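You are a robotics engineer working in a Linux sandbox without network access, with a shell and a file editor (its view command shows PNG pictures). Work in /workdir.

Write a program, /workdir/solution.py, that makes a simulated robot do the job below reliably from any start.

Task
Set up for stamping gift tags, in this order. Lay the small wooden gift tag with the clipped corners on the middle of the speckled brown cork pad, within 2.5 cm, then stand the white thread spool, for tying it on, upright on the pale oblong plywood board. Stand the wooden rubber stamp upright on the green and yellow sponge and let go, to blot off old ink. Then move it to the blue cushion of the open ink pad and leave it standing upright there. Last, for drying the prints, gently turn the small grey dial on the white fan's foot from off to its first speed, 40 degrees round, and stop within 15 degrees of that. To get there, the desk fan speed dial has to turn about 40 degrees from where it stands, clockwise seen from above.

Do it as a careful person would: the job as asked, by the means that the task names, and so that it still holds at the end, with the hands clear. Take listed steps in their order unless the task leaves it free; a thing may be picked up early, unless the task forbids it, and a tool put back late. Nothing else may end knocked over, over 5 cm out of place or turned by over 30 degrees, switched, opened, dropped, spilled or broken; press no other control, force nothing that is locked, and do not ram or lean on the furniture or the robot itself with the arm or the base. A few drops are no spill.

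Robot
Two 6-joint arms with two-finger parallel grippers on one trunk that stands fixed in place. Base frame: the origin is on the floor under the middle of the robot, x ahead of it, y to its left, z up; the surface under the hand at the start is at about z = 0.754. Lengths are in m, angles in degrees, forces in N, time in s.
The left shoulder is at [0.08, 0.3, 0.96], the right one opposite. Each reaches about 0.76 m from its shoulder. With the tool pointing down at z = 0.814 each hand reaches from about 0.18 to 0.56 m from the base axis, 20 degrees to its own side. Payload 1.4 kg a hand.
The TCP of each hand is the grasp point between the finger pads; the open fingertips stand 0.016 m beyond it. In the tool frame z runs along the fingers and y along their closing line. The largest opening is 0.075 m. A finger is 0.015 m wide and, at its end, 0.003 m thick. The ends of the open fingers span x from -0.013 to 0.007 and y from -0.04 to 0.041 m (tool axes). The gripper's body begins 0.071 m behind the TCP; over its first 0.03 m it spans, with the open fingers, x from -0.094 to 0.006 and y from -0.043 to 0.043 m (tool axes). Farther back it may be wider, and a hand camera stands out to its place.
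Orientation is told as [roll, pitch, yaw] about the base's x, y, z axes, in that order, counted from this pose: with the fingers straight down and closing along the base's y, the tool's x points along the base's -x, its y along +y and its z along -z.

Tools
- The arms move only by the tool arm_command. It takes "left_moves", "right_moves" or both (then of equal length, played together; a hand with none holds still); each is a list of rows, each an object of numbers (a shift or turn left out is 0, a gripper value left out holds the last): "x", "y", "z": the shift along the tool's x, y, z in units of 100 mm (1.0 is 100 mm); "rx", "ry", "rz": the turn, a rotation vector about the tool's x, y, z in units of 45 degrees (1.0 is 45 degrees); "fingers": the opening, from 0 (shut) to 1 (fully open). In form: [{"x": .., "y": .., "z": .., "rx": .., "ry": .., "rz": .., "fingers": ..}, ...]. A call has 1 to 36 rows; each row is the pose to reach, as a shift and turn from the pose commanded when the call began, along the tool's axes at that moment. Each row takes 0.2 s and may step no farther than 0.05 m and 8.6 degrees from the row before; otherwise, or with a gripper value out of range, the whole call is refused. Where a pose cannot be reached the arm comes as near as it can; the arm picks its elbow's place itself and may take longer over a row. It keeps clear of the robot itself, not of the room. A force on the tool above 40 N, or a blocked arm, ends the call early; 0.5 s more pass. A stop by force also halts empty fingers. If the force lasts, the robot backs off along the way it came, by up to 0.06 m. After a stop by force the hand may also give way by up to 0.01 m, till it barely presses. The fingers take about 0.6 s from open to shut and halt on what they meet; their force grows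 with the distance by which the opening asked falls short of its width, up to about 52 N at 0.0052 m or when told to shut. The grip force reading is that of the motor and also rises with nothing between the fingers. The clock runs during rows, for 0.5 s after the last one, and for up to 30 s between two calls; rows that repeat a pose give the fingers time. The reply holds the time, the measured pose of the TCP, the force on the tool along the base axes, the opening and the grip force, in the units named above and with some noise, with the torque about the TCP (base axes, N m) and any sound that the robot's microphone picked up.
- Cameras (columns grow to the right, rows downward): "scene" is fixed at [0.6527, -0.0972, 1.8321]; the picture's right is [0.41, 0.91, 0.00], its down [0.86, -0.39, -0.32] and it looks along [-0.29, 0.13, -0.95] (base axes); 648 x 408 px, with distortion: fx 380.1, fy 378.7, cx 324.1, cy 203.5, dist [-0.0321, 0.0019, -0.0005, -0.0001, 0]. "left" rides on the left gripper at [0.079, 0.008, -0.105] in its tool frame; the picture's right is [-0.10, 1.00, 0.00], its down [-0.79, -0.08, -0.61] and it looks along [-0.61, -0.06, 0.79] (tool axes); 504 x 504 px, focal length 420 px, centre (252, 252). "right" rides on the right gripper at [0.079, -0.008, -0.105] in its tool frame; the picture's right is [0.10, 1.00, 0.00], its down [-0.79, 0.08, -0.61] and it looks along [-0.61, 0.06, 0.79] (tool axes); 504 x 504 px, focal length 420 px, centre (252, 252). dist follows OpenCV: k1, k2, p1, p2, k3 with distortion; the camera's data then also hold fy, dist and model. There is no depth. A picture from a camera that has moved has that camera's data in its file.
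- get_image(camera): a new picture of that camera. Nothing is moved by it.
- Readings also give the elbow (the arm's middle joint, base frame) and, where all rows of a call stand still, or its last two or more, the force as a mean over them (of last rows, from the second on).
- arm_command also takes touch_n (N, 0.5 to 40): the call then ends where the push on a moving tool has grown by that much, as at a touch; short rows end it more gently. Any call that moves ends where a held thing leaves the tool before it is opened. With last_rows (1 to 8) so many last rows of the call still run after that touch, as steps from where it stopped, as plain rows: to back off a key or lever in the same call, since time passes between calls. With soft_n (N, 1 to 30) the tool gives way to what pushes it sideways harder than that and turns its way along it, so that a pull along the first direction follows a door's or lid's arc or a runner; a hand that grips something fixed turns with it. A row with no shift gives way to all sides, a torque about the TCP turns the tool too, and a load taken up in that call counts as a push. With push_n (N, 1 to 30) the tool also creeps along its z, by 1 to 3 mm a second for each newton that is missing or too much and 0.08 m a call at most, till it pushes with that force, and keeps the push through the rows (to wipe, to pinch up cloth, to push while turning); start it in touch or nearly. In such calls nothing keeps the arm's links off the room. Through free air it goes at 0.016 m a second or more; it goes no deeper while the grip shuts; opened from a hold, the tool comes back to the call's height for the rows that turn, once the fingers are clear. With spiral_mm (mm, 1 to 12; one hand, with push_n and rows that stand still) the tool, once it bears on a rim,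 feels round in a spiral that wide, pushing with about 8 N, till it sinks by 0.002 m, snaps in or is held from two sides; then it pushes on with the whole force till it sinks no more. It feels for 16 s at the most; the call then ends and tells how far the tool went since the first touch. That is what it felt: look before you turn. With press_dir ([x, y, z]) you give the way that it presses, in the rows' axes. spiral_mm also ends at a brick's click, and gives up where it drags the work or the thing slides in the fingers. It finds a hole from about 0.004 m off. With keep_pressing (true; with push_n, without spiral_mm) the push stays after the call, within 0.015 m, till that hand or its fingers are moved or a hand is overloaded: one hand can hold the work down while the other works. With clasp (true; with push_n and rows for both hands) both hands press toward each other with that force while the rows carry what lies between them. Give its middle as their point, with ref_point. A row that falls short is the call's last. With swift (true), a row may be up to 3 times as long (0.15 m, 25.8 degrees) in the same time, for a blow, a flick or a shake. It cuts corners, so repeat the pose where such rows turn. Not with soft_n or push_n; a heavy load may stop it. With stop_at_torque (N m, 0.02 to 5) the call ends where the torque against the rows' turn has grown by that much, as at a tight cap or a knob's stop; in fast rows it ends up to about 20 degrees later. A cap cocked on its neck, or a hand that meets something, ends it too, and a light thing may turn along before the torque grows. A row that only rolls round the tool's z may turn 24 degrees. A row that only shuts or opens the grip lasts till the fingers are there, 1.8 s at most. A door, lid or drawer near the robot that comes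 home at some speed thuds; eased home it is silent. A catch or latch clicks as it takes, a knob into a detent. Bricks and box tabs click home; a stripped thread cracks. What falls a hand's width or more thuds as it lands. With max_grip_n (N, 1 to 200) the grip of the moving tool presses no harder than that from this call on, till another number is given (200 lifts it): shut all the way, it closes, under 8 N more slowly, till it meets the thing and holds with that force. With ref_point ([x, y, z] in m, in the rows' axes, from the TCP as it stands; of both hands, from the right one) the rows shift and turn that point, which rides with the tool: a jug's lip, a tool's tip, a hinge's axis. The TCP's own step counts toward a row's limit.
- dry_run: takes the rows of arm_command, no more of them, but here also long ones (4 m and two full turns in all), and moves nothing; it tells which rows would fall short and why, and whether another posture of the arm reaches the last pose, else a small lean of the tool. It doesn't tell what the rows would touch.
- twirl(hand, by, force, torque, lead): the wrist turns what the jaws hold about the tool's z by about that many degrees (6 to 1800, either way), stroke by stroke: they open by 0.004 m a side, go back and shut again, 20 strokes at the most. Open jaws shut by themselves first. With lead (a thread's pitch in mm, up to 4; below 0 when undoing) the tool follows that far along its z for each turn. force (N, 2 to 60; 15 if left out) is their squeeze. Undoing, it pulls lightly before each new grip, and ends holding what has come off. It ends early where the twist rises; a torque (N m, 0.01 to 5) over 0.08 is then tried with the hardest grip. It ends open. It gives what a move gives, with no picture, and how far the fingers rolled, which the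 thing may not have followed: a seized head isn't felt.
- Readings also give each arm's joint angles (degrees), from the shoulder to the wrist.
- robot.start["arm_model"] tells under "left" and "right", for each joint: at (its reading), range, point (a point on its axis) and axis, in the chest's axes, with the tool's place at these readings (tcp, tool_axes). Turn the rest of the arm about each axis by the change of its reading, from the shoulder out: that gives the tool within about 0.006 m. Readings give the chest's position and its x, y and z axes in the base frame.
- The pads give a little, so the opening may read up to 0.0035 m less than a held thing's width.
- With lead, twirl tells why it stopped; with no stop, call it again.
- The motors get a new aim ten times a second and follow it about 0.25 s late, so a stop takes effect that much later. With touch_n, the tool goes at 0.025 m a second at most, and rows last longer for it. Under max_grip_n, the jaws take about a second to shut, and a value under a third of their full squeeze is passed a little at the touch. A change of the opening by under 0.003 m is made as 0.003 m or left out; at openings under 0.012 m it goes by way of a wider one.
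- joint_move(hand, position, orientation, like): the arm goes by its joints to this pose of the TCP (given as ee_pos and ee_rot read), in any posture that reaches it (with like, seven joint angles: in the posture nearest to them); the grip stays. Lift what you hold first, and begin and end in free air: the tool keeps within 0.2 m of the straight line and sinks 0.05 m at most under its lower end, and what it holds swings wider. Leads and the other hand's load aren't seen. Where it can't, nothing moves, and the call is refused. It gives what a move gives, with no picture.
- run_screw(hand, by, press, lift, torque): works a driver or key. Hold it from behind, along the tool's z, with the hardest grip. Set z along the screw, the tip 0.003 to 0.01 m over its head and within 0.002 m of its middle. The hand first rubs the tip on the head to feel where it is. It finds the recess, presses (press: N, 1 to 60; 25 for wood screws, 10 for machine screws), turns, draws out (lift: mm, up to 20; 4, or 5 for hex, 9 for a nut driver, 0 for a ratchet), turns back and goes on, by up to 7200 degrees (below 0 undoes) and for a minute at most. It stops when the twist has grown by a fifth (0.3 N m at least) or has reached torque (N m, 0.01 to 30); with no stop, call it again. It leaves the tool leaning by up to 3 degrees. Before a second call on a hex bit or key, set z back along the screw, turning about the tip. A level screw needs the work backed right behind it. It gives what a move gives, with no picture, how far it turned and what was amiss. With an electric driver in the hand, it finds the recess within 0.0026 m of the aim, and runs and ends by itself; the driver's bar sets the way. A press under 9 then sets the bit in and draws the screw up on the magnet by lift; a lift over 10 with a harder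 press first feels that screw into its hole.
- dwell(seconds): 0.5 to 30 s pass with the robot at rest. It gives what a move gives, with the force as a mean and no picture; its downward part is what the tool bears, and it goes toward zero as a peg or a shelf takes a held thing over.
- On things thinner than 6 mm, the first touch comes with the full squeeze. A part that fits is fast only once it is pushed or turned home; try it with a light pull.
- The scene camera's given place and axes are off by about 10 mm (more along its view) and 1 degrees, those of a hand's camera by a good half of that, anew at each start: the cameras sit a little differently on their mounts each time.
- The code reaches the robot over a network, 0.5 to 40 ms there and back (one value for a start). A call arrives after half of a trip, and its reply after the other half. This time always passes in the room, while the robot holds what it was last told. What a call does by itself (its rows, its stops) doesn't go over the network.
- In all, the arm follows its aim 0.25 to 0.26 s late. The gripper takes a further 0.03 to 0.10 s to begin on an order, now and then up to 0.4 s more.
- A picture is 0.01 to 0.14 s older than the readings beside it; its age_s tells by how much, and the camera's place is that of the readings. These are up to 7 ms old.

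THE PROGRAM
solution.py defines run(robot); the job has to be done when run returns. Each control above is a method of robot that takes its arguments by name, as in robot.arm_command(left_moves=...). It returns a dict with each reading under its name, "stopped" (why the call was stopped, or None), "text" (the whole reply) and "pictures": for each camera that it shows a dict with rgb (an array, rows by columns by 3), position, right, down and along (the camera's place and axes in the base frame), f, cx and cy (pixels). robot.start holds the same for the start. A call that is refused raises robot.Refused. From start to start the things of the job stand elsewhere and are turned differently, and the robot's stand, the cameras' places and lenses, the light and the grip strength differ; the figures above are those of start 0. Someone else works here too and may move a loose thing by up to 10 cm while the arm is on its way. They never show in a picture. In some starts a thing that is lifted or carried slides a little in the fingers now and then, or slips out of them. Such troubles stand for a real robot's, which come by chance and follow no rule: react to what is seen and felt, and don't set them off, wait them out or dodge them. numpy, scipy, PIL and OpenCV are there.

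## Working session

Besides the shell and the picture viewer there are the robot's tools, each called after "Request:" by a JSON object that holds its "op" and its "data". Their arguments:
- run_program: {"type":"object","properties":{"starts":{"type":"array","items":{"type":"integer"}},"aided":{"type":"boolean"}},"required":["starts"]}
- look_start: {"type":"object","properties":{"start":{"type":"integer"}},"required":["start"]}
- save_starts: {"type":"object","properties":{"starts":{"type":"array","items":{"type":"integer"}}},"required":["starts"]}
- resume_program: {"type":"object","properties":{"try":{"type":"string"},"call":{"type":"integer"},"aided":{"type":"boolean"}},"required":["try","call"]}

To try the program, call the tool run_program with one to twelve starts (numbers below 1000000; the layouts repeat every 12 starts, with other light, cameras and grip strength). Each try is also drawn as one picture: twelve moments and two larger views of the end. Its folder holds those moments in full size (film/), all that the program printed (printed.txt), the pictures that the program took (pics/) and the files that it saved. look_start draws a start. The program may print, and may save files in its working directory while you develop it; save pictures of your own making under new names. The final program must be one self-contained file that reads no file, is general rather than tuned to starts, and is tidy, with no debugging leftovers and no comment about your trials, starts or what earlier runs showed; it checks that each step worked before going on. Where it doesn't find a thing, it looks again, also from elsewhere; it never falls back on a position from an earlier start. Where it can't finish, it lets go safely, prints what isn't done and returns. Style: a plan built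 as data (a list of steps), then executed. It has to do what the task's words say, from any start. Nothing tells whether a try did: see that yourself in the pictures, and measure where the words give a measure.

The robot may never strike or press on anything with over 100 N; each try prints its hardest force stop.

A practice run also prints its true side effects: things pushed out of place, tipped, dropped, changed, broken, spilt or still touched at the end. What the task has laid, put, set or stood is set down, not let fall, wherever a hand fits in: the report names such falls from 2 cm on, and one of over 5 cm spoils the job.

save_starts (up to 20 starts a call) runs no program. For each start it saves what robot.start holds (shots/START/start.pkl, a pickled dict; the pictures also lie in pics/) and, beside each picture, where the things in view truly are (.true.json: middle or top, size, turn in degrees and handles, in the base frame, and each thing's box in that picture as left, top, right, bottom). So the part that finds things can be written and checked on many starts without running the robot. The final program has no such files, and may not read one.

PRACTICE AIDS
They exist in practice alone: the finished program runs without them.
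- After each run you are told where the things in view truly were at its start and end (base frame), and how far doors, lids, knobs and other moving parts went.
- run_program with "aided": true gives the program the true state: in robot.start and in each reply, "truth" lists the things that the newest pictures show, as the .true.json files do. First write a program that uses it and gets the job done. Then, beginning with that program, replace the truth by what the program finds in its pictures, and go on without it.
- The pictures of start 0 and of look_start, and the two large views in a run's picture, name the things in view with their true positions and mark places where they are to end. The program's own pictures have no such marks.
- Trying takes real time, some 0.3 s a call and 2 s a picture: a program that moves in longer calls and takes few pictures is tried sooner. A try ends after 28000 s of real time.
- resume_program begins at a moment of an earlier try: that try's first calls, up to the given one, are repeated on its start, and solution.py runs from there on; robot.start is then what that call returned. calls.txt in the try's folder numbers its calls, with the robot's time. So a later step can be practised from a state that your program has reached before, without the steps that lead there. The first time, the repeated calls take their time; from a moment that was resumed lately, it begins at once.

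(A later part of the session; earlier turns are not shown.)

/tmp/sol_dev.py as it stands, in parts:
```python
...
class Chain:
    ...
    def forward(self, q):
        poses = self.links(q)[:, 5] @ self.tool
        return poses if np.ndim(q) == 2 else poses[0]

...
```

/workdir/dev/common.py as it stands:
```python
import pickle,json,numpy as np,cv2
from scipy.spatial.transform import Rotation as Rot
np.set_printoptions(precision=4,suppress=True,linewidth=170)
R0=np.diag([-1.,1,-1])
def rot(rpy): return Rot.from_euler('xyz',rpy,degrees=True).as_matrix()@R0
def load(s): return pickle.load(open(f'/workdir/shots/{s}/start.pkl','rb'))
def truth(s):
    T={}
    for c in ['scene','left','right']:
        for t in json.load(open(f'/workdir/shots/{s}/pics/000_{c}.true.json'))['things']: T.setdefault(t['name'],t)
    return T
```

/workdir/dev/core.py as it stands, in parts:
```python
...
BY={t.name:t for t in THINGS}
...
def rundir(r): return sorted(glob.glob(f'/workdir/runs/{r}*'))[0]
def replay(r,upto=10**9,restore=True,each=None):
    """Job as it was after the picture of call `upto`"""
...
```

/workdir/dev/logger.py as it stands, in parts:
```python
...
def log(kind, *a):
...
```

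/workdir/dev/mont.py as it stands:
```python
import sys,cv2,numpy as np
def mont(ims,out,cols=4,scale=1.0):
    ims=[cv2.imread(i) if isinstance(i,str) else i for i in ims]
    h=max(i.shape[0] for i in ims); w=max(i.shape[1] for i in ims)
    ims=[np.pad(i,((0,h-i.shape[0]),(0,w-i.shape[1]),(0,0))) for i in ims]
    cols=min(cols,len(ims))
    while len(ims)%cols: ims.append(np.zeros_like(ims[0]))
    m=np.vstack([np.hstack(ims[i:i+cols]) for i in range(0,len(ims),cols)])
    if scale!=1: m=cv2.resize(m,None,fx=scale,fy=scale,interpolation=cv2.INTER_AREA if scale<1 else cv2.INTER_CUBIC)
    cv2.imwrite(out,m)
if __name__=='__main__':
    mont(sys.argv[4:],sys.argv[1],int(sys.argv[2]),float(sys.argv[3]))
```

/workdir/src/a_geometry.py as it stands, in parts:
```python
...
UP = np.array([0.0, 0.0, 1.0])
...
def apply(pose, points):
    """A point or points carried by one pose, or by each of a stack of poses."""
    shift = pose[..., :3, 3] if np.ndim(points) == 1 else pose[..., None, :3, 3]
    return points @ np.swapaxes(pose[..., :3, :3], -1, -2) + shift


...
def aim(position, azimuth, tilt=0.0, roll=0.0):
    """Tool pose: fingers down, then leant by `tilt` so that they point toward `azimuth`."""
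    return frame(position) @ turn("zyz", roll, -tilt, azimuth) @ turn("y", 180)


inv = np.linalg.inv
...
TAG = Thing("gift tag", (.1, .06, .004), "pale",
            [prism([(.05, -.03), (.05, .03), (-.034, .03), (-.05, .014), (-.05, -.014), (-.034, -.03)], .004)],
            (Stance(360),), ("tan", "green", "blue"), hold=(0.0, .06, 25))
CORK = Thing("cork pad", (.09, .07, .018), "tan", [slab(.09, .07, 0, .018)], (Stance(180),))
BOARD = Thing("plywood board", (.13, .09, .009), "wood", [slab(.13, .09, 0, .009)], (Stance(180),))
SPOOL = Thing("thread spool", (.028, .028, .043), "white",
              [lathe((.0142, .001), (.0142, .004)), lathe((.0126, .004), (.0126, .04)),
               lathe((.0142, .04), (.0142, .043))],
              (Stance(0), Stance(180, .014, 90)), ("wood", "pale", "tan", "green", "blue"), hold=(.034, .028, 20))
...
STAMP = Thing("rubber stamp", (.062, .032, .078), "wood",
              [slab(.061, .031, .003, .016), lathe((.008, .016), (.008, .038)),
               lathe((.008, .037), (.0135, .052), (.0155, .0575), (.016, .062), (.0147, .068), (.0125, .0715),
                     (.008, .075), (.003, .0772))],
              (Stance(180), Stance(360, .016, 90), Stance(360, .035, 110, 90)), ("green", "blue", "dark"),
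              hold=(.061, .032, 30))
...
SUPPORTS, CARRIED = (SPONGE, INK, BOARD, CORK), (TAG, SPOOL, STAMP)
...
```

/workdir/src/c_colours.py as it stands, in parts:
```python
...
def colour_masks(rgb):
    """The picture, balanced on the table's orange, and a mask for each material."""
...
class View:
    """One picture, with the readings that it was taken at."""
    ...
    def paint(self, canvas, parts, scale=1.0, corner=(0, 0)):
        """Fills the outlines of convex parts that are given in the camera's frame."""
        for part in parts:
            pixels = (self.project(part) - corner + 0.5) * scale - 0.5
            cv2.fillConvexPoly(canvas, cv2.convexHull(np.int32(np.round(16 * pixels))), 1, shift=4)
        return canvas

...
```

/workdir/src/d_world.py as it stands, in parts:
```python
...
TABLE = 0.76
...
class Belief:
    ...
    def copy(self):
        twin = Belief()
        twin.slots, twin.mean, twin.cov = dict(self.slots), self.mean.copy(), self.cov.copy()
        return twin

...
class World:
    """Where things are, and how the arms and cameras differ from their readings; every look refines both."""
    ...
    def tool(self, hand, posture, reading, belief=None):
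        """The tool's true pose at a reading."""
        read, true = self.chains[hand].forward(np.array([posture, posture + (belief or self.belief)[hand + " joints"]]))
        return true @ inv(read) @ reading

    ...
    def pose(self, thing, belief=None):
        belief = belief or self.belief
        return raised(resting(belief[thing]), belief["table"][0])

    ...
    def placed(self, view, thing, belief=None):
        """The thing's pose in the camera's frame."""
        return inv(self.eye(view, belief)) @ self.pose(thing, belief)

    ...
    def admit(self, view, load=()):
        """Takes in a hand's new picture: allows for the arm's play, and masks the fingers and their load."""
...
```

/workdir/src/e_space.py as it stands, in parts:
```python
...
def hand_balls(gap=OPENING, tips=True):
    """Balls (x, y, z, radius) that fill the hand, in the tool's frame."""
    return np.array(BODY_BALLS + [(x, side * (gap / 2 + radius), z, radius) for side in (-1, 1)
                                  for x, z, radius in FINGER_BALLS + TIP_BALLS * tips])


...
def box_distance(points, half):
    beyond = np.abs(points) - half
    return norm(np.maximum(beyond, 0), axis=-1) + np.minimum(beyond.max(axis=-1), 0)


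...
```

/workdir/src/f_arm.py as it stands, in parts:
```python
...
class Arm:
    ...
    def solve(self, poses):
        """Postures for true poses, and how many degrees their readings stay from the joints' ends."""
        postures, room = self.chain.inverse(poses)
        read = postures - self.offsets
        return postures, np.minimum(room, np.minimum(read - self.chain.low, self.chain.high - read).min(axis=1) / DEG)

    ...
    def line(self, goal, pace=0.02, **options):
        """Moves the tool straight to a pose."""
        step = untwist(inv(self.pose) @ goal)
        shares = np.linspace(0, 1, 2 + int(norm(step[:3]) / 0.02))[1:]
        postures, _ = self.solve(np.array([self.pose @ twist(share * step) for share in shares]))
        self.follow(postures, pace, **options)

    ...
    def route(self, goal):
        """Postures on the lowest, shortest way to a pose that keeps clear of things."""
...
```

View /workdir/v/a.png

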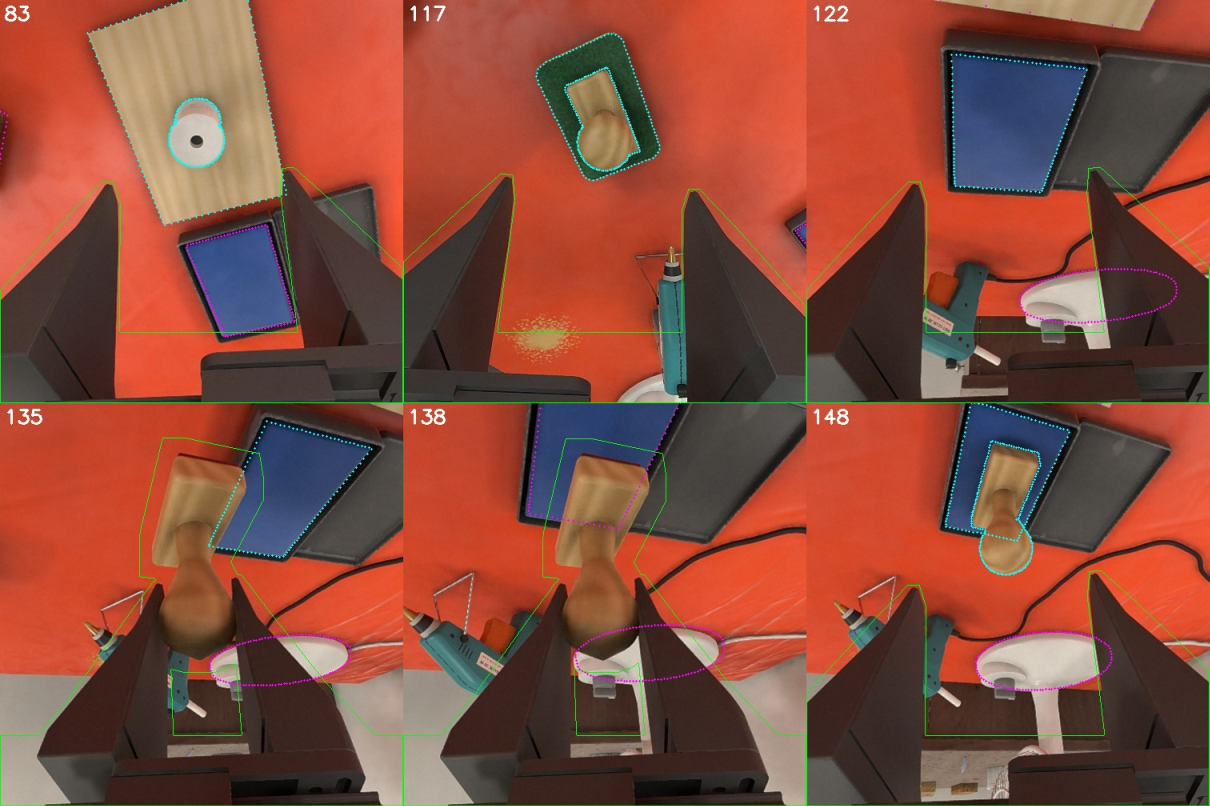

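```bash
cd /workdir; python3 - <<'E'
import pickle
st,V=pickle.load(open('runs/028_start40/log.pkl','rb'))
for v in V:
    t=v['truth'].get('thread spool'); b=v['truth'].get('plywood base board')
    print(v['n'],v['camera'],t and (t['centre'],t.get('tilt'),t.get('yaw')), b and b['centre'])
E
sed -n 76,125p runs/028_start40/calls.txt | cut -c1-150; ls runs/028_start40/film
```

```text
3 scene ([0.288, 0.291, 0.781], 0, -99.0) [0.57, 0.273, 0.764]
5 right ([0.288, 0.291, 0.781], 0, -99.0) [0.57, 0.273, 0.764]
7 right ([0.288, 0.291, 0.781], 0, -99.0) [0.57, 0.273, 0.764]
9 right ([0.288, 0.291, 0.781], 0, -99.0) [0.57, 0.273, 0.764]
11 right ([0.288, 0.291, 0.781], 0, -99.0) [0.57, 0.273, 0.764]
14 left ([0.288, 0.291, 0.781], 0, -99.0) [0.57, 0.273, 0.764]
16 left ([0.288, 0.291, 0.781], 0, -99.0) [0.57, 0.273, 0.764]
18 left ([0.288, 0.291, 0.781], 0, -99.0) [0.57, 0.273, 0.764]
20 left ([0.288, 0.291, 0.781], 0, -99.0) [0.57, 0.273, 0.764]
22 left ([0.288, 0.291, 0.781], 0, -99.0) [0.57, 0.273, 0.764]
24 left ([0.288, 0.291, 0.781], 0, -99.0) [0.57, 0.273, 0.764]
26 left ([0.288, 0.291, 0.781], 0, -99.0) [0.57, 0.273, 0.764]
35 left ([0.288, 0.291, 0.781], 0, -99.0) [0.57, 0.273, 0.764]
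37 left ([0.288, 0.291, 0.781], 0, -99.0) [0.57, 0.273, 0.764]
40 left ([0.288, 0.291, 0.781], 0, -99.0) [0.57, 0.273, 0.764]
50 left ([0.288, 0.291, 0.781], 0, -99.0) [0.57, 0.273, 0.764]
53 left ([0.288, 0.291, 0.781], 0, -99.0) [0.57, 0.273, 0.764]
56 left ([0.288, 0.291, 0.781], 0, -99.0) [0.57, 0.273, 0.764]
58 left ([0.288, 0.291, 0.781], 0, -99.0) [0.57, 0.273, 0.764]
62 left ([0.283, 0.293, 0.813], 0, -99.0) [0.57, 0.273, 0.764]
65 left ([0.572, 0.27, 0.828], 1, -101.0) [0.57, 0.273, 0.764]
69 left ([0.569, 0.273, 0.822], 1, -100.0) [0.57, 0.273, 0.764]
83 left ([0.571, 0.274, 0.79], 0, -101.0) [0.57, 0.273, 0.764]
87 right ([0.571, 0.274, 0.79], 0, -101.0) [0.57, 0.273, 0.764]
90 right ([0.571, 0.274, 0.79], 0, -101.0) [0.57, 0.273, 0.764]
94 right ([0.571, 0.274, 0.79], 0, -101.0) [0.57, 0.273, 0.764]
99 right ([0.571, 0.274, 0.79], 0, -101.0) [0.57, 0.273, 0.764]
102 right ([0.571, 0.274, 0.79], 0, -101.0) [0.57, 0.273, 0.764]
105 right ([0.571, 0.274, 0.79], 0, -101.0) [0.57, 0.273, 0.764]
117 right ([0.571, 0.274, 0.79], 0, -101.0) [0.57, 0.273, 0.764]
122 left ([0.591, 0.296, 0.79], 0, -100.0) [0.57, 0.273, 0.764]
124 left ([0.591, 0.296, 0.79], 0, -100.0) [0.57, 0.273, 0.764]
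127 left ([0.591, 0.296, 0.79], 0, -100.0) [0.57, 0.273, 0.764]
132 left ([0.591, 0.296, 0.79], 0, -100.0) [0.57, 0.273, 0.764]
135 left ([0.591, 0.296, 0.79], 0, -100.0) [0.57, 0.273, 0.764]
138 left ([0.591, 0.296, 0.79], 0, -100.0) [0.57, 0.273, 0.764]
148 left ([0.591, 0.296, 0.79], 0, -100.0) [0.57, 0.273, 0.764]
152 right ([0.591, 0.296, 0.79], 0, -100.0) [0.57, 0.273, 0.764]
154 right ([0.591, 0.296, 0.79], 0, -100.0) [0.57, 0.273, 0.764]
157 right ([0.591, 0.296, 0.79], 0, -100.0) [0.57, 0.273, 0.764]
163 right ([0.591, 0.296, 0.79], 0, -100.0) [0.57, 0.273, 0.764]
173 right ([0.591, 0.296, 0.79], 0, -100.0) [0.57, 0.273, 0.764]
183 right ([0.591, 0.296, 0.79], 0, -100.0) [0.57, 0.273, 0.764]
200 right ([0.591, 0.296, 0.79], 0, -100.0) [0.57, 0.273, 0.764]
202 scene ([0.591, 0.296, 0.79], 0, -100.0) [0.57, 0.273, 0.764]
76 118.4 s arm_command
77 119.5 s arm_command
78 120.7 s arm_command
79 122.0 s arm_command
80 123.7 s arm_command
81 125.3 s arm_command
82 126.5 s arm_command
83 126.5 s get_image
84 135.4 s arm_command
85 139.8 s arm_command
86 143.9 s arm_command
87 144.0 s get_image
88 148.8 s arm_command
89 153.1 s arm_command
90 153.2 s get_image
91 160.0 s arm_command
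92 164.3 s arm_command
93 165.4 s arm_command
94 165.5 s get_image
95 167.1 s arm_command
96 168.2 s arm_command
97 171.2 s arm_command
98 172.7 s arm_command
99 172.7 s get_image
100 177.4 s arm_command
101 181.5 s arm_command
102 181.5 s get_image
103 183.1 s arm_command
104 184.2 s arm_command
105 184.2 s get_image
106 185.9 s arm_command
107 187.0 s arm_command
108 188.2 s arm_command
109 189.3 s arm_command
110 190.4 s arm_command
111 191.6 s arm_command
112 192.7 s arm_command
113 194.5 s arm_command
114 196.8 s arm_command
115 198.4 s arm_command
116 200.0 s arm_command
117 200.2 s get_image
118 209.6 s arm_command
119 215.8 s arm_command
120 217.2 s arm_command
121 218.6 s arm_command
122 218.8 s get_image
123 224.8 s arm_command
124 225.1 s get_image
125 229.5 s arm_command
00_0s.png
01_21s.png
02_43s.png
03_66s.png
04_85s.png
05_112s.png
06_135s.png
07_177s.png
08_210s.png
09_265s.png
10_312s.png
11_365s.png
```

View /workdir/runs/028_start40/film.png

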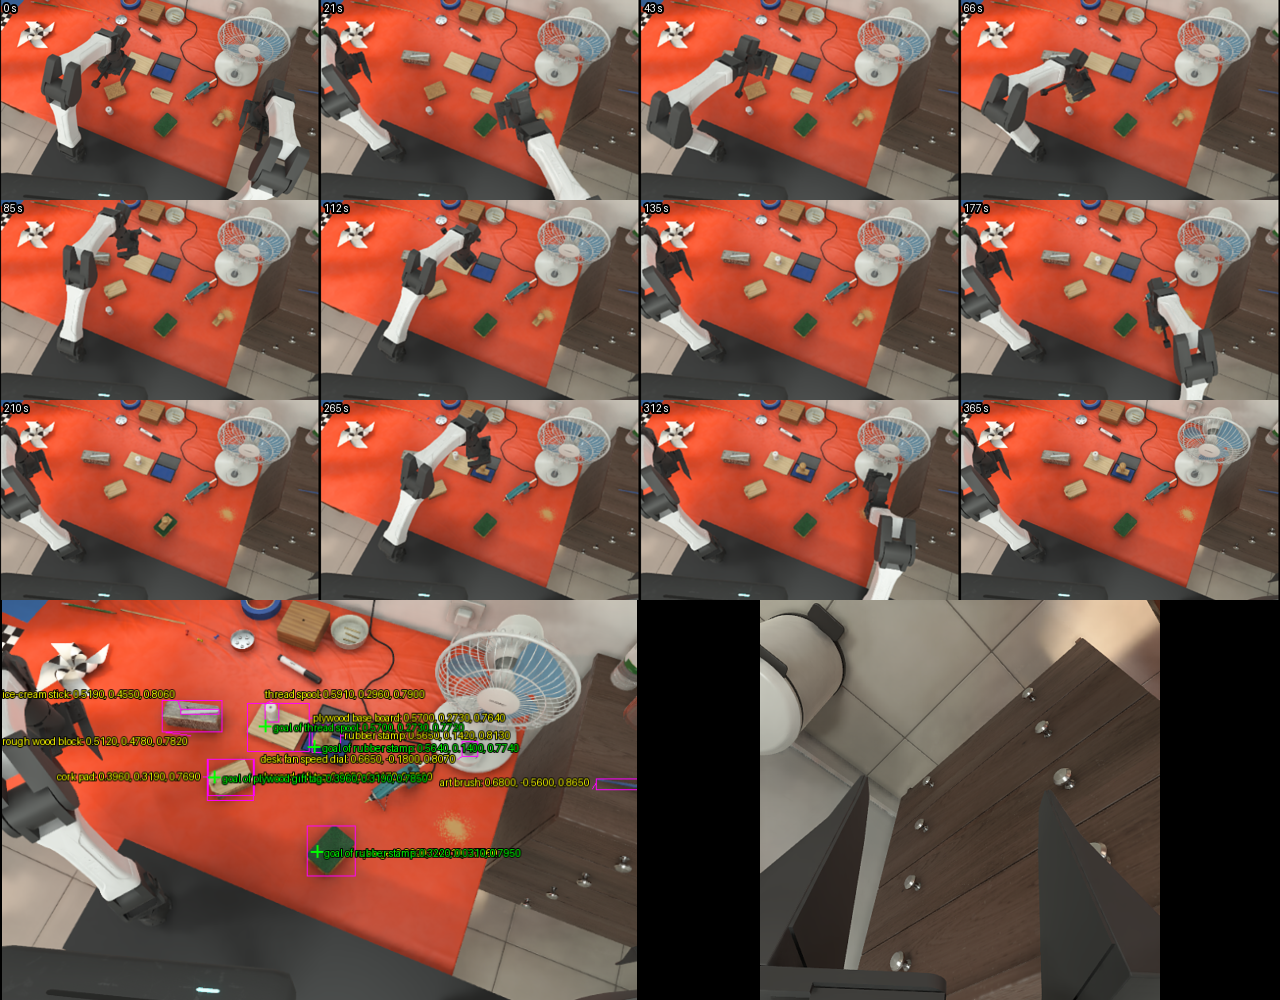

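```bash
cd /workdir; cat dev/core.py; cat > dev/p40.py <<'E'
from core import *
job,v,e=replay('028_start40',117); w=job.world
st,V=pickle.load(open('/workdir/runs/028_start40/log.pkl','rb'))
e2=[x for x in V if x['n']==122][0]
arm=job.arms['left']
goal=w.tool('left',e2['posture'],e2['reading'])
park=aim([*(arm.chain.base[:2] + [0.19, 0.25]), TABLE + 0.19], 50)
q,_=arm.solve(park); arm.posture=q[0]-arm.offsets; arm.reading=arm.chain.forward(arm.posture); arm.gap=.075
r=np.vstack([q,arm.route(goal)])
print(len(r))
dense=np.vstack([np.linspace(a,b,15) for a,b in zip(r,r[1:])])
P=arm.chain.forward(dense); B=hand_balls()
pts=apply(P,B[:,:3]); half=np.array(SPOOL.size)/2
d=(box_distance(apply(inv(w.pose(SPOOL)),pts)-half[2]*UP,half)-B[:,3]).min(axis=1)
for p,x in zip(P,d): print(p[:3,3].round(3),round(x*1000))
E
cd dev; python3 p40.py
```

```text
from common import *
from mont import mont
import glob,time,sys
def log(*a): pass
for f in sorted(glob.glob('/workdir/src/[a-h]_*.py')): exec(compile(open(f).read(),f,'exec'))
NAMES={TAG:'plywood gift tag',CORK:'cork pad',BOARD:'plywood base board',SPOOL:'thread spool',SPONGE:'sponge',INK:'ink',STAMP:'rubber stamp',FOOT:'desk fan',DIAL:'desk fan speed dial'}
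BY={t.name:t for t in THINGS}
def tpose(T,th):
    t=T.get(NAMES[th])
    if t is None: return None
    c=t.get('centre',t.get('top')); yaw=t.get('yaw',0)
    if th is SPONGE:
        k=np.array(t['corners']); e=[k[1]-k[0],k[2]-k[1]]; yaw=heading(max(e,key=lambda v:norm(v[:2])))
    return np.array([c[0],c[1],yaw])
def mkview(w,cam,pic,st):
    if cam=='scene': v=View(cam,pic)
    else: v=View(cam,pic,np.radians(st[cam+'_joint angles'])[w.chains[cam].joints],read_pose(st,cam),st[cam+'_finger_gap'])
    w.admit(v); return v
def overlay(w,v,things,z=1):
    im=cv2.resize(v.lens['rgb'][...,::-1],None,fx=z,fy=z,interpolation=cv2.INTER_CUBIC)
    for th in things:
        pl=inv(w.eye(v))@w.pose(th)
        if pl[2,3]<0.05: continue
        for p in outline(v,th,pl)[1]: cv2.circle(im,tuple(np.int32(np.clip((p+.5)*z-.5,-1e4,1e4))),0 if z==1 else 1,(255,255,0),-1)
    cs,_=cv2.findContours(v.hidden,cv2.RETR_LIST,cv2.CHAIN_APPROX_NONE)
    cv2.drawContours(im,[np.int32(c*z) for c in cs],-1,(0,255,0))
    return im
class Fake:
    Refused=KeyError
    def __init__(s,st): s.start=st
    def get_image(s,camera): return {'pictures':{camera:s.lens}}
def rundir(r): return sorted(glob.glob(f'/workdir/runs/{r}*'))[0]
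def replay(r,upto=10**9,restore=True,each=None):
    """Job as it was after the picture of call `upto`"""
    d=rundir(r); st,views=pickle.load(open(d+'/log.pkl','rb')); [p.setdefault('rgb',np.zeros((504,504,3),np.uint8)) for p in st['pictures'].values()]; f=Fake(st); job=Job(f); w=job.world; v=None
    for e in views:
        if e['n']>upto: break
        f.lens=dict(e['lens'],rgb=cv2.imread(f"{d}/raw_{e['n']:03d}.png")[...,::-1])
        if restore: w.belief.mean,w.belief.cov=e['before'][0].copy(),e['before'][1].copy(); w.known={BY[n] for n in e['before'][2]}
        if e['camera']!='scene':
            a=job.arms[e['camera']]; a.posture,a.reading,a.gap=e['posture'],e['reading'],e['gap']
            a.held,a.grip=(BY[e['held'][0]],e['held'][1]) if e['held'] else (None,None)
        wanted=[BY[n] for n in e['wanted']]
        v=job.eyes.snap(e['camera'],wanted)
        if each: each(job,v,e)
    return job,v,e
def heightmap(job):
    sp=job.space; sp.carve(); occ=sp.field==0
    h=(occ*np.arange(1,occ.shape[2]+1)).max(2)
    im=cv2.applyColorMap(np.uint8(h*23),cv2.COLORMAP_JET); im[h==0]=0
    im=cv2.resize(im,None,fx=6,fy=6,interpolation=cv2.INTER_NEAREST)
    for t in job.world.known:
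        p=(apply(job.world.pose(t),slab(*t.size[:2],0))-sp.CORNER)[:,[1,0]]/sp.CELL*6+3
        cv2.polylines(im,[cv2.convexHull(np.int32(p))],True,(255,255,255))
    return im[:520,150:800]
4
[0.25 0.55 0.95] 376
[0.25  0.55  0.951] 376
[0.25  0.55  0.951] 376
[0.25  0.55  0.952] 377
[0.25  0.55  0.953] 377
[0.25  0.55  0.954] 377
[0.25  0.55  0.954] 377
[0.25  0.55  0.955] 378
[0.25  0.55  0.956] 378
[0.25  0.55  0.956] 378
[0.25  0.55  0.957] 378
[0.25  0.55  0.958] 379
[0.25  0.55  0.959] 379
[0.25  0.55  0.959] 379
[0.25 0.55 0.96] 379
[0.25 0.55 0.96] 379
[0.265 0.548 0.961] 368
[0.28  0.545 0.962] 355
[0.296 0.541 0.962] 343
[0.311 0.536 0.963] 330
[0.326 0.53  0.963] 317
[0.341 0.523 0.964] 304
[0.356 0.516 0.964] 291
[0.371 0.507 0.963] 278
[0.386 0.498 0.963] 264
[0.4   0.487 0.963] 251
[0.414 0.476 0.962] 238
[0.427 0.464 0.962] 224
[0.44  0.451 0.961] 211
[0.452 0.437 0.96 ] 199
[0.452 0.437 0.96 ] 199
[0.465 0.422 0.952] 181
[0.477 0.407 0.944] 164
[0.488 0.391 0.935] 147
[0.499 0.374 0.927] 131
[0.508 0.356 0.918] 116
[0.517 0.338 0.91 ] 103
[0.525 0.318 0.901] 86
[0.532 0.299 0.892] 69
[0.538 0.278 0.884] 55
[0.543 0.257 0.875] 46
[0.547 0.236 0.866] 40
[0.55  0.214 0.857] 48
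[0.552 0.192 0.848] 65
[0.552 0.169 0.839] 85
```

```bash
cd /workdir/dev; cat > m41.py <<'E'
from core import *
ims=[]
for r,n in (('028_start41',53),('028_start41',80),('028_start41',87),('028_start40',50)):
    rgb=cv2.imread(f'{rundir(r)}/raw_{n:03d}.png')[...,::-1]
    im,m=colour_masks(rgb)
    o=np.zeros_like(rgb)
    for k,c in (('table',(0,0,120)),('pale',(200,255,255)),('tan',(0,140,200)),('white',(255,255,255)),('green',(0,200,0)),('dark',(50,50,50))): o[m[k]]=c
    ims.append(np.vstack([np.uint8(np.clip(im,0,255))[:300,100:400,::-1],o[:300,100:400]]))
cv2.imwrite('/workdir/v/a.png',np.hstack(ims))
E
python3 m41.py
```

```text
(no output)
```

View /workdir/v/a.png

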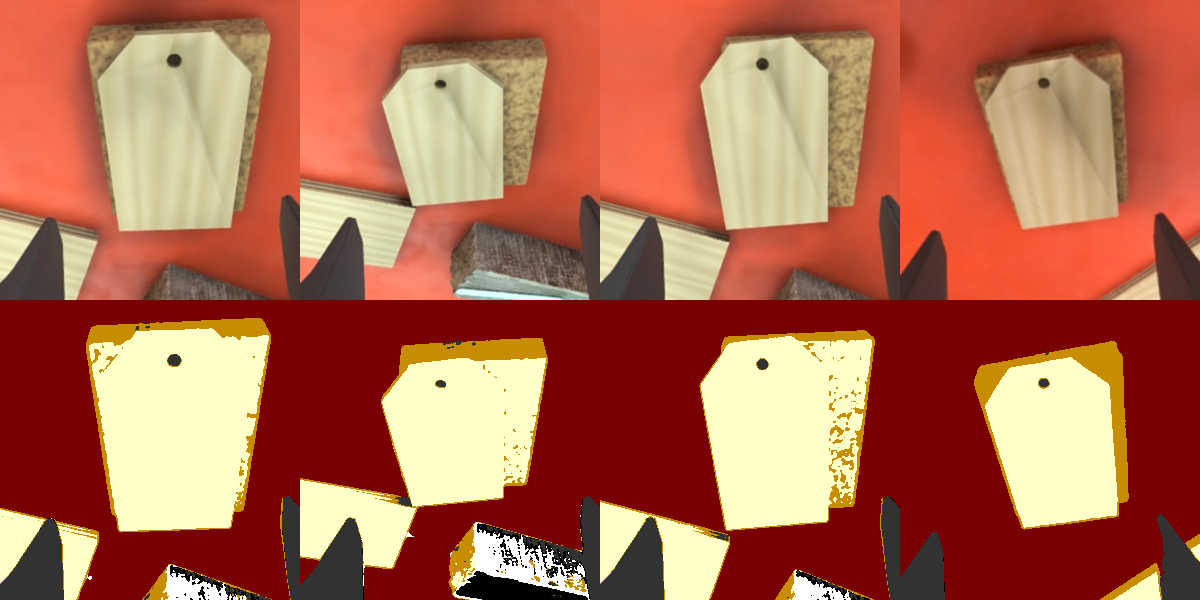

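```bash
cd /workdir/dev; ls ../runs | wc -l; ls -d ../runs/*/log.pkl | sed 's/.*runs.//;s/.log.pkl//' | tr '\n' ' '; cat > col.py <<'E'
from core import *
import os
rows=[]; done=set()
for d in sorted(glob.glob('/workdir/runs/*/log.pkl'))[::-1]:
    d=os.path.dirname(d); s=d.split('start')[-1]
    if s in done: continue
    try:
        st,views=pickle.load(open(d+'/log.pkl','rb')); [p.setdefault('rgb',np.zeros((504,504,3),np.uint8)) for p in st['pictures'].values()]
        w=World(st)
        if len(views)<12 or len(views[0]['before'][0])!=len(w.belief.mean): continue
    except Exception as x: continue
    done.add(s)
    for e,nx in zip(views,views[1:]):
        if not {'gift tag','cork pad','plywood board'}&set(e['seen']): continue
        f=f"{d}/raw_{e['n']:03d}.png"
        if not os.path.exists(f): continue
        w.belief.mean=nx['before'][0].copy(); w.known={BY[n] for n in nx['before'][2]}
        v=View(e['camera'],dict(e['lens'],rgb=cv2.imread(f)[...,::-1]),e['posture'],e['reading'],e['gap'])
        if e['camera']!='scene':
            m=w.belief.mean.copy(); w.admit(v,[apply(inv(e['held'][1]),p) for p in BY[e['held'][0]].parts] if e['held'] else ()); w.belief.mean=m
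        top={}
        for th in (TAG,CORK,BOARD,STAMP,SPOOL):
            if th in w.known and w.placed(v,th)[2,3]>0.05:
                top[th]=v.paint(np.zeros_like(v.hidden),[apply(w.placed(v,th),th.points[th.points[:,2]>th.size[2]-1e-4] if th in (TAG,CORK,BOARD) else th.points)])
        for th in (TAG,CORK,BOARD):
            if th.name not in e['seen'] or th not in top: continue
            k=5 if e['camera']!='scene' else 3
            m=cv2.erode(top[th],np.ones((k,k)))&(v.hidden==0)
            for o in top:
                if o is not th and (o in CARRIED): m&=cv2.dilate(top[o],np.ones((k+2,k+2)))==0
            if m.sum()<60: continue
            px=v.image[m>0]+1; raw=v.lens['rgb'].astype(float)
            tab=np.median(raw[v.masks['table']&(v.hidden==0)],axis=0)
            rows.append((s,e['n'],e['camera'],th.name,int(m.sum()),np.percentile((px[:,1]+px[:,2])/px[:,0],[5,50,95]),np.percentile(px[:,2]/px[:,1],[5,50,95]),np.median(px,axis=0),np.median(raw[m>0],axis=0),tab,d))
pickle.dump(rows,open('col.pkl','wb')); print(len(rows),len(done))
E
time python3 col.py
```

```text
82
002_start1 003_start1 003_start5 003_start7 004_start10 004_start2 004_start8 005_start5 010_start0 011_start1 011_start2 011_start4 011_start5 012_start1 013_start2 014_start2 015_start1 015_start10 015_start5 016_start1 017_start1 017_start10 017_start6 018_start10 018_start3 018_start6 018_start7 020_start11 020_start12 020_start13 020_start14 020_start8 020_start9 022_start14 022_start15 022_start16 022_start17 022_start18 022_start19 023_start16 023_start17 023_start18 023_start20 023_start21 023_start22 023_start23 023_start24 024_start25 024_start26 024_start27 024_start28 025_start26 025_start27 025_start28 025_start29 025_start30 025_start31 026_start31 026_start32 026_start33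 026_start34 027_start35 027_start36 027_start37 027_start38 027_start39 028_start40 028_start41 028_start42 028_start43 028_start44 028_start45 028_start47 028_start48 028_start51 974 49
real	0m20.938s
user	0m20.605s
sys	0m0.614s
```

```bash
cd /workdir/dev; cat > col2.py <<'E'
import pickle,numpy as np,collections,cv2
R=pickle.load(open('col.pkl','rb'))
G=collections.defaultdict(lambda:collections.defaultdict(list))
for r in R: G[(int(r[0]),r[2])][r[3]].append(r)
for k in sorted(G):
    g=G[k]; o=f"{k[0]:2d} {k[1][:2]}"
    for n in ('cork pad','gift tag','plywood board'):
        x=g.get(n)
        o+= f" |{n[:4]} {min(r[5][1] for r in x):.2f}-{max(r[5][1] for r in x):.2f} bg {min(r[6][1] for r in x):.2f}-{max(r[6][1] for r in x):.2f}" if x else ' |'+' '*27
    if k[1]=='left' or (g.get('cork pad') and max(r[5][1] for r in g['cork pad'])>1.33): print(o)
im=np.full((600,1200,3),255,np.uint8)
for r in R:
    c={'cork pad':(0,100,200),'gift tag':(0,180,0),'plywood board':(200,0,0)}[r[3]]
    m=r[7]; cv2.circle(im,(int((m[1]/m[0]-.6)*1200),int(600-(m[2]/m[0]-.35)*1200)),2,c,-1 if r[2]!='scene' else 1)
    m=r[8]; cv2.circle(im,(600+int((m[1]/m[0]-.6)*1100),int(600-(m[2]/m[0]-.3)*900)),2,c,-1 if r[2]!='scene' else 1)
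cv2.line(im,(int((.6-.6)*1200),int(600-(.81-.35)*1200)),(int((1.06-.6)*1200),600),(0,0,0))
cv2.imwrite('/workdir/v/a.png',im)
E
python3 col2.py
```

```text
 0 le |                            |                            |plyw 1.53-1.58 bg 0.75-0.76
 1 le |cork 1.30-1.30 bg 0.65-0.65 |gift 1.52-1.52 bg 0.76-0.76 |plyw 1.58-1.61 bg 0.77-0.79
 2 le |cork 1.26-1.26 bg 0.63-0.65 |                            |plyw 1.59-1.59 bg 0.77-0.77
 2 sc |cork 1.36-1.36 bg 0.67-0.67 |gift 1.65-1.65 bg 0.78-0.78 |plyw 1.70-1.70 bg 0.80-0.80
 3 le |cork 1.22-1.27 bg 0.61-0.64 |gift 1.53-1.66 bg 0.72-0.75 |plyw 1.53-1.62 bg 0.73-0.77
 3 ri |cork 1.31-1.34 bg 0.62-0.65 |                            |plyw 1.66-1.70 bg 0.76-0.79
 3 sc |cork 1.33-1.33 bg 0.66-0.66 |gift 1.62-1.63 bg 0.76-0.76 |plyw 1.68-1.68 bg 0.79-0.79
 4 le |cork 1.28-1.33 bg 0.66-0.68 |gift 1.59-1.63 bg 0.77-0.78 |plyw 1.49-1.61 bg 0.76-0.79
 5 le |                            |                            |plyw 1.54-1.54 bg 0.76-0.76
 6 le |cork 1.27-1.85 bg 0.63-0.90 |gift 1.50-1.64 bg 0.72-0.78 |plyw 1.51-1.59 bg 0.74-0.76
 7 le |cork 1.31-1.32 bg 0.66-0.67 |gift 1.61-1.66 bg 0.77-0.78 |plyw 1.61-1.67 bg 0.77-0.79
 8 le |cork 1.30-1.32 bg 0.66-0.66 |gift 1.61-1.62 bg 0.77-0.77 |plyw 1.58-1.62 bg 0.76-0.78
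 9 le |cork 1.30-1.33 bg 0.66-0.67 |gift 1.60-1.62 bg 0.76-0.78 |plyw 1.59-1.66 bg 0.77-0.78
10 le |cork 1.22-1.27 bg 0.65-0.66 |gift 1.53-1.59 bg 0.76-0.77 |plyw 1.42-1.59 bg 0.74-0.76
10 sc |cork 1.35-1.35 bg 0.67-0.67 |gift 1.63-1.63 bg 0.78-0.78 |plyw 1.66-1.66 bg 0.79-0.79
11 le |cork 1.27-1.32 bg 0.65-0.67 |gift 1.55-1.60 bg 0.75-0.77 |plyw 1.60-1.63 bg 0.77-0.79
12 le |cork 1.26-1.34 bg 0.63-0.65 |gift 1.58-1.67 bg 0.73-0.76 |plyw 1.57-1.64 bg 0.74-0.77
13 le |cork 1.22-1.28 bg 0.64-0.64 |gift 1.54-1.58 bg 0.74-0.75 |plyw 1.50-1.61 bg 0.73-0.77
14 le |cork 1.37-1.40 bg 0.68-0.69 |gift 1.69-1.70 bg 0.79-0.80 |plyw 1.64-1.70 bg 0.78-0.80
15 le |cork 1.31-1.37 bg 0.66-0.72 |gift 1.61-1.65 bg 0.76-0.79 |plyw 1.52-1.57 bg 0.76-0.77
15 ri |cork 1.36-1.36 bg 0.66-0.66 |gift 1.65-1.66 bg 0.77-0.78 |plyw 1.66-1.70 bg 0.77-0.80
15 sc |cork 1.36-1.36 bg 0.68-0.68 |gift 1.64-1.64 bg 0.78-0.78 |plyw 1.65-1.65 bg 0.78-0.78
16 le |cork 1.26-1.29 bg 0.65-0.66 |gift 1.57-1.65 bg 0.75-0.77 |plyw 1.57-1.61 bg 0.75-0.78
17 le |cork 1.28-1.32 bg 0.65-0.66 |gift 1.60-1.66 bg 0.76-0.78 |plyw 1.60-1.67 bg 0.75-0.79
18 le |cork 1.23-1.90 bg 0.62-0.92 |gift 1.52-1.63 bg 0.72-0.76 |plyw 1.56-1.61 bg 0.76-0.77
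18 sc |cork 1.34-1.34 bg 0.67-0.67 |gift 1.64-1.64 bg 0.78-0.78 |plyw 1.69-1.69 bg 0.80-0.80
19 le |cork 1.25-1.34 bg 0.66-0.67 |gift 1.57-1.64 bg 0.77-0.78 |plyw 1.56-1.58 bg 0.76-0.78
19 ri |cork 1.33-1.35 bg 0.66-0.67 |gift 1.60-1.63 bg 0.76-0.78 |plyw 1.71-1.71 bg 0.81-0.81
19 sc |cork 1.33-1.33 bg 0.67-0.67 |gift 1.60-1.60 bg 0.77-0.77 |plyw 1.65-1.65 bg 0.79-0.79
20 le |cork 1.30-1.35 bg 0.66-0.68 |gift 1.61-1.63 bg 0.78-0.78 |plyw 1.59-1.64 bg 0.76-0.78
20 sc |cork 1.34-1.34 bg 0.68-0.68 |gift 1.63-1.63 bg 0.79-0.79 |plyw 1.65-1.65 bg 0.80-0.80
21 le |cork 1.34-1.39 bg 0.67-0.67 |gift 1.70-1.72 bg 0.79-0.80 |plyw 1.70-1.73 bg 0.79-0.80
21 sc |cork 1.35-1.35 bg 0.67-0.67 |gift 1.64-1.65 bg 0.78-0.78 |plyw 1.68-1.68 bg 0.79-0.79
22 le |cork 1.26-1.32 bg 0.66-0.67 |gift 1.61-1.64 bg 0.78-0.78 |plyw 1.47-1.54 bg 0.75-0.76
22 ri |cork 1.33-1.36 bg 0.67-0.68 |                            |plyw 1.69-1.69 bg 0.80-0.80
22 sc |cork 1.35-1.35 bg 0.67-0.67 |gift 1.66-1.66 bg 0.78-0.78 |plyw 1.70-1.70 bg 0.80-0.80
23 le |cork 1.29-1.30 bg 0.65-0.67 |gift 1.58-1.65 bg 0.76-0.78 |plyw 1.58-1.62 bg 0.76-0.78
24 le |cork 1.25-1.31 bg 0.63-0.65 |gift 1.54-1.60 bg 0.74-0.76 |plyw 1.51-1.61 bg 0.74-0.77
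24 sc |cork 1.39-1.39 bg 0.68-0.68 |gift 1.68-1.68 bg 0.78-0.78 |plyw 1.73-1.73 bg 0.80-0.80
25 le |                            |                            |plyw 1.58-1.67 bg 0.77-0.80
25 ri |cork 1.33-1.34 bg 0.65-0.68 |                            |plyw 1.64-1.77 bg 0.77-0.86
25 sc |cork 1.37-1.37 bg 0.68-0.68 |gift 1.64-1.65 bg 0.78-0.78 |plyw 1.68-1.68 bg 0.79-0.79
26 le |cork 1.26-1.32 bg 0.63-0.67 |                            |plyw 1.55-1.64 bg 0.77-0.79
26 ri |cork 1.34-1.34 bg 0.67-0.67 |                            |plyw 1.66-1.69 bg 0.79-0.80
26 sc |cork 1.38-1.38 bg 0.68-0.68 |gift 1.66-1.66 bg 0.78-0.78 |plyw 1.69-1.69 bg 0.79-0.79
27 le |cork 1.18-1.31 bg 0.63-0.69 |                            |plyw 1.26-1.74 bg 0.67-0.81
28 le |cork 1.29-1.29 bg 0.67-0.67 |gift 1.49-1.49 bg 0.75-0.75 |plyw 1.51-1.62 bg 0.76-0.79
29 le |                            |gift 1.63-1.63 bg 0.78-0.78 |plyw 1.63-1.71 bg 0.78-0.82
30 le |cork 1.30-1.36 bg 0.66-0.68 |                            |plyw 1.52-1.61 bg 0.76-0.78
31 le |cork 1.23-1.27 bg 0.64-0.66 |                            |plyw 1.51-1.54 bg 0.76-0.77
32 le |                            |gift 1.61-1.61 bg 0.75-0.75 |plyw 1.65-1.65 bg 0.77-0.77
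32 sc |cork 1.35-1.35 bg 0.65-0.65 |gift 1.66-1.66 bg 0.76-0.76 |plyw 1.69-1.70 bg 0.78-0.78
33 le |cork 1.28-1.29 bg 0.64-0.65 |gift 1.58-1.60 bg 0.76-0.77 |                           
34 le |cork 1.34-1.34 bg 0.66-0.66 |                            |plyw 1.57-1.57 bg 0.76-0.76
35 le |cork 1.29-1.33 bg 0.66-0.67 |gift 1.61-1.66 bg 0.77-0.80 |plyw 1.60-1.60 bg 0.78-0.78
36 le |cork 1.28-1.37 bg 0.65-0.69 |gift 1.53-1.65 bg 0.75-0.79 |plyw 1.64-1.64 bg 0.79-0.79
37 le |cork 1.25-1.30 bg 0.66-0.67 |gift 1.54-1.59 bg 0.77-0.77 |plyw 1.56-1.57 bg 0.76-0.76
38 le |cork 1.28-1.33 bg 0.63-0.66 |gift 1.60-1.64 bg 0.74-0.77 |                           
39 le |cork 1.22-1.30 bg 0.61-0.65 |gift 1.55-1.65 bg 0.73-0.77 |plyw 1.57-1.59 bg 0.75-0.76
40 le |cork 1.21-1.25 bg 0.65-0.66 |gift 1.53-1.58 bg 0.75-0.77 |plyw 1.50-1.58 bg 0.74-0.79
41 le |cork 1.43-1.75 bg 0.68-0.79 |gift 1.72-1.82 bg 0.78-0.81 |plyw 1.75-1.84 bg 0.79-0.83
42 le |cork 1.27-1.35 bg 0.64-0.67 |gift 1.57-1.67 bg 0.75-0.79 |plyw 1.58-1.63 bg 0.76-0.78
43 le |cork 1.23-1.28 bg 0.64-0.65 |gift 1.56-1.60 bg 0.76-0.76 |plyw 1.49-1.57 bg 0.73-0.76
44 le |cork 1.40-1.41 bg 0.69-0.70 |gift 1.72-1.76 bg 0.80-0.81 |plyw 1.71-1.72 bg 0.81-0.81
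45 le |cork 1.25-1.31 bg 0.66-0.67 |gift 1.58-1.64 bg 0.78-0.79 |plyw 1.60-1.62 bg 0.77-0.79
47 le |cork 1.31-1.34 bg 0.65-0.66 |gift 1.62-1.65 bg 0.77-0.77 |plyw 1.60-1.62 bg 0.76-0.77
48 le |cork 1.28-1.37 bg 0.67-0.69 |gift 1.58-1.62 bg 0.78-0.79 |plyw 1.50-1.60 bg 0.76-0.78
51 le |cork 1.22-1.30 bg 0.62-0.63 |gift 1.52-1.65 bg 0.72-0.77 |plyw 1.53-1.61 bg 0.74-0.77
51 ri |cork 1.41-1.46 bg 0.67-0.69 |gift 1.70-1.76 bg 0.78-0.80 |plyw 1.77-1.77 bg 0.81-0.81
51 sc |cork 1.35-1.35 bg 0.67-0.67 |gift 1.63-1.63 bg 0.77-0.77 |plyw 1.69-1.69 bg 0.79-0.79
```

View /workdir/v/a.png

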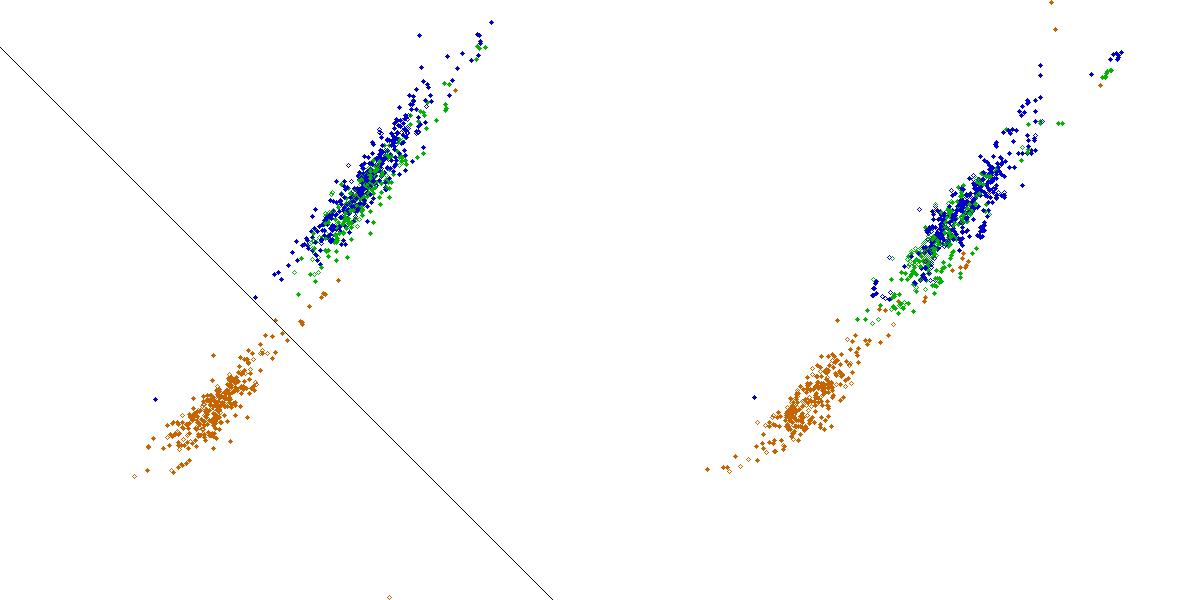

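```bash
cd /workdir/dev; cat > col3.py <<'E'
import pickle,numpy as np,collections,cv2
R=pickle.load(open('col.pkl','rb'))
R=[r for r in R if not (r[3]=='cork pad' and r[5][1]>1.6) and not (r[3]!='cork pad' and r[5][1]<1.4)]
y=np.array([np.log((r[8][1]+r[8][2])/r[8][0]) for r in R]); cur=np.log([r[5][1] for r in R])
K=np.array([[r[3]==n for n in ('cork pad','gift tag','plywood board')] for r in R],float)
T=np.log([r[9] for r in R])
for name,Y,X in (('cur',cur,K),('raw',y,K),('tab',y,np.c_[K,T[:,1]-T[:,0],T[:,2]-T[:,0]]),('tab+r',y,np.c_[K,T[:,1]-T[:,0],T[:,2]-T[:,0],T[:,0]]),('tab+own',y,np.c_[K,T[:,1]-T[:,0],T[:,2]-T[:,0],T[:,0],np.log([r[8][0] for r in R])])):
    c=np.linalg.lstsq(X,Y,rcond=None)[0]; e=Y-X@c
    print(name,c.round(2),e.std().round(3),np.percentile(e,[0,1,99,100]).round(3))
for r in R:
    if r[3]=='cork pad' and (r[5][1]>1.39 or r[5][1]<1.215): print(r[0],r[1],r[2],r[5].round(2),r[7].round(),r[8],r[9])
E
python3 col3.py
```

```text
cur [0.26 0.47 0.48] 0.047 [-0.606 -0.078  0.122  0.589]
raw [0.27 0.48 0.51] 0.059 [-0.618 -0.111  0.186  0.582]
tab [ 0.62  0.83  0.84 -0.07  0.33] 0.047 [-0.606 -0.082  0.121  0.59 ]
tab+r [ 1.39  1.6   1.61  0.04  0.29 -0.13] 0.046 [-0.61  -0.087  0.111  0.585]
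tab+own [ 1.36  1.58  1.6   0.04  0.3  -0.05 -0.08] 0.045 [-0.61  -0.091  0.109  0.464]
51 7 right [1.37 1.41 1.43] [209. 175. 118.] [173. 155. 110.] [182.  82.  62.]
51 9 right [1.39 1.46 1.48] [179. 153. 106.] [171. 153. 108.] [208.  93.  73.]
44 22 left [1.35 1.41 1.44] [175. 146. 100.] [163. 142. 103.] [206.  88.  67.]
44 41 left [1.36 1.41 1.45] [175. 145. 102.] [164. 141. 102.] [208.  88.  64.]
44 54 left [1.28 1.4  1.44] [162. 133.  92.] [151. 129.  94.] [205.  87.  66.]
41 22 left [1.44 1.5  1.53] [185. 163. 114.] [139. 129.  93.] [169.  84.  66.]
41 40 left [1.42 1.48 1.51] [194. 169. 117.] [148. 138.  99.] [169.  76.  57.]
41 43 left [1.43 1.48 1.5 ] [174. 151. 105.] [143. 133.  98.] [188.  91.  72.]
41 78 left [1.37 1.43 1.47] [177. 151. 103.] [134. 125.  90.] [163.  78.  61.]
41 80 left [1.39 1.48 1.51] [181. 157. 109.] [156. 145. 106.] [194.  94.  72.]
41 87 left [1.38 1.43 1.46] [177. 151. 103.] [139. 130.  94.] [173.  83.  65.]
41 92 left [1.39 1.44 1.48] [165. 140.  96.] [138. 127.  92.] [177.  85.  68.]
40 40 left [1.14 1.21 1.23] [148. 107.  71.] [132.  94.  59.] [195.  73.  46.]
40 50 left [1.14 1.21 1.25] [135.  98.  65.] [119.  83.  53.] [192.  70.  44.]
27 76 left [1.16 1.21 1.28] [206. 150. 100.] [239. 189. 129.] [255. 123.  91.]
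27 95 left [1.14 1.18 1.21] [207. 150.  95.] [216. 169. 116.] [241. 130. 110.]
14 23 left [1.34 1.4  1.43] [168. 139.  96.] [176. 147. 102.] [234.  95.  65.]
13 9 right [1.15 1.2  1.23] [176. 131.  80.] [170. 129.  79.] [213.  86.  58.]
12 3 scene [1.01 1.21 1.24] [161. 120.  74.] [136.  99.  61.] [186.  70.  47.]
6 9 right [1.16 1.21 1.25] [182. 137.  84.] [188. 147.  91.] [229. 104.  76.]
0 3 scene [0.65 0.71 1.85] [178.  74.  54.] [162.  66.  49.] [202.  79.  55.]
```

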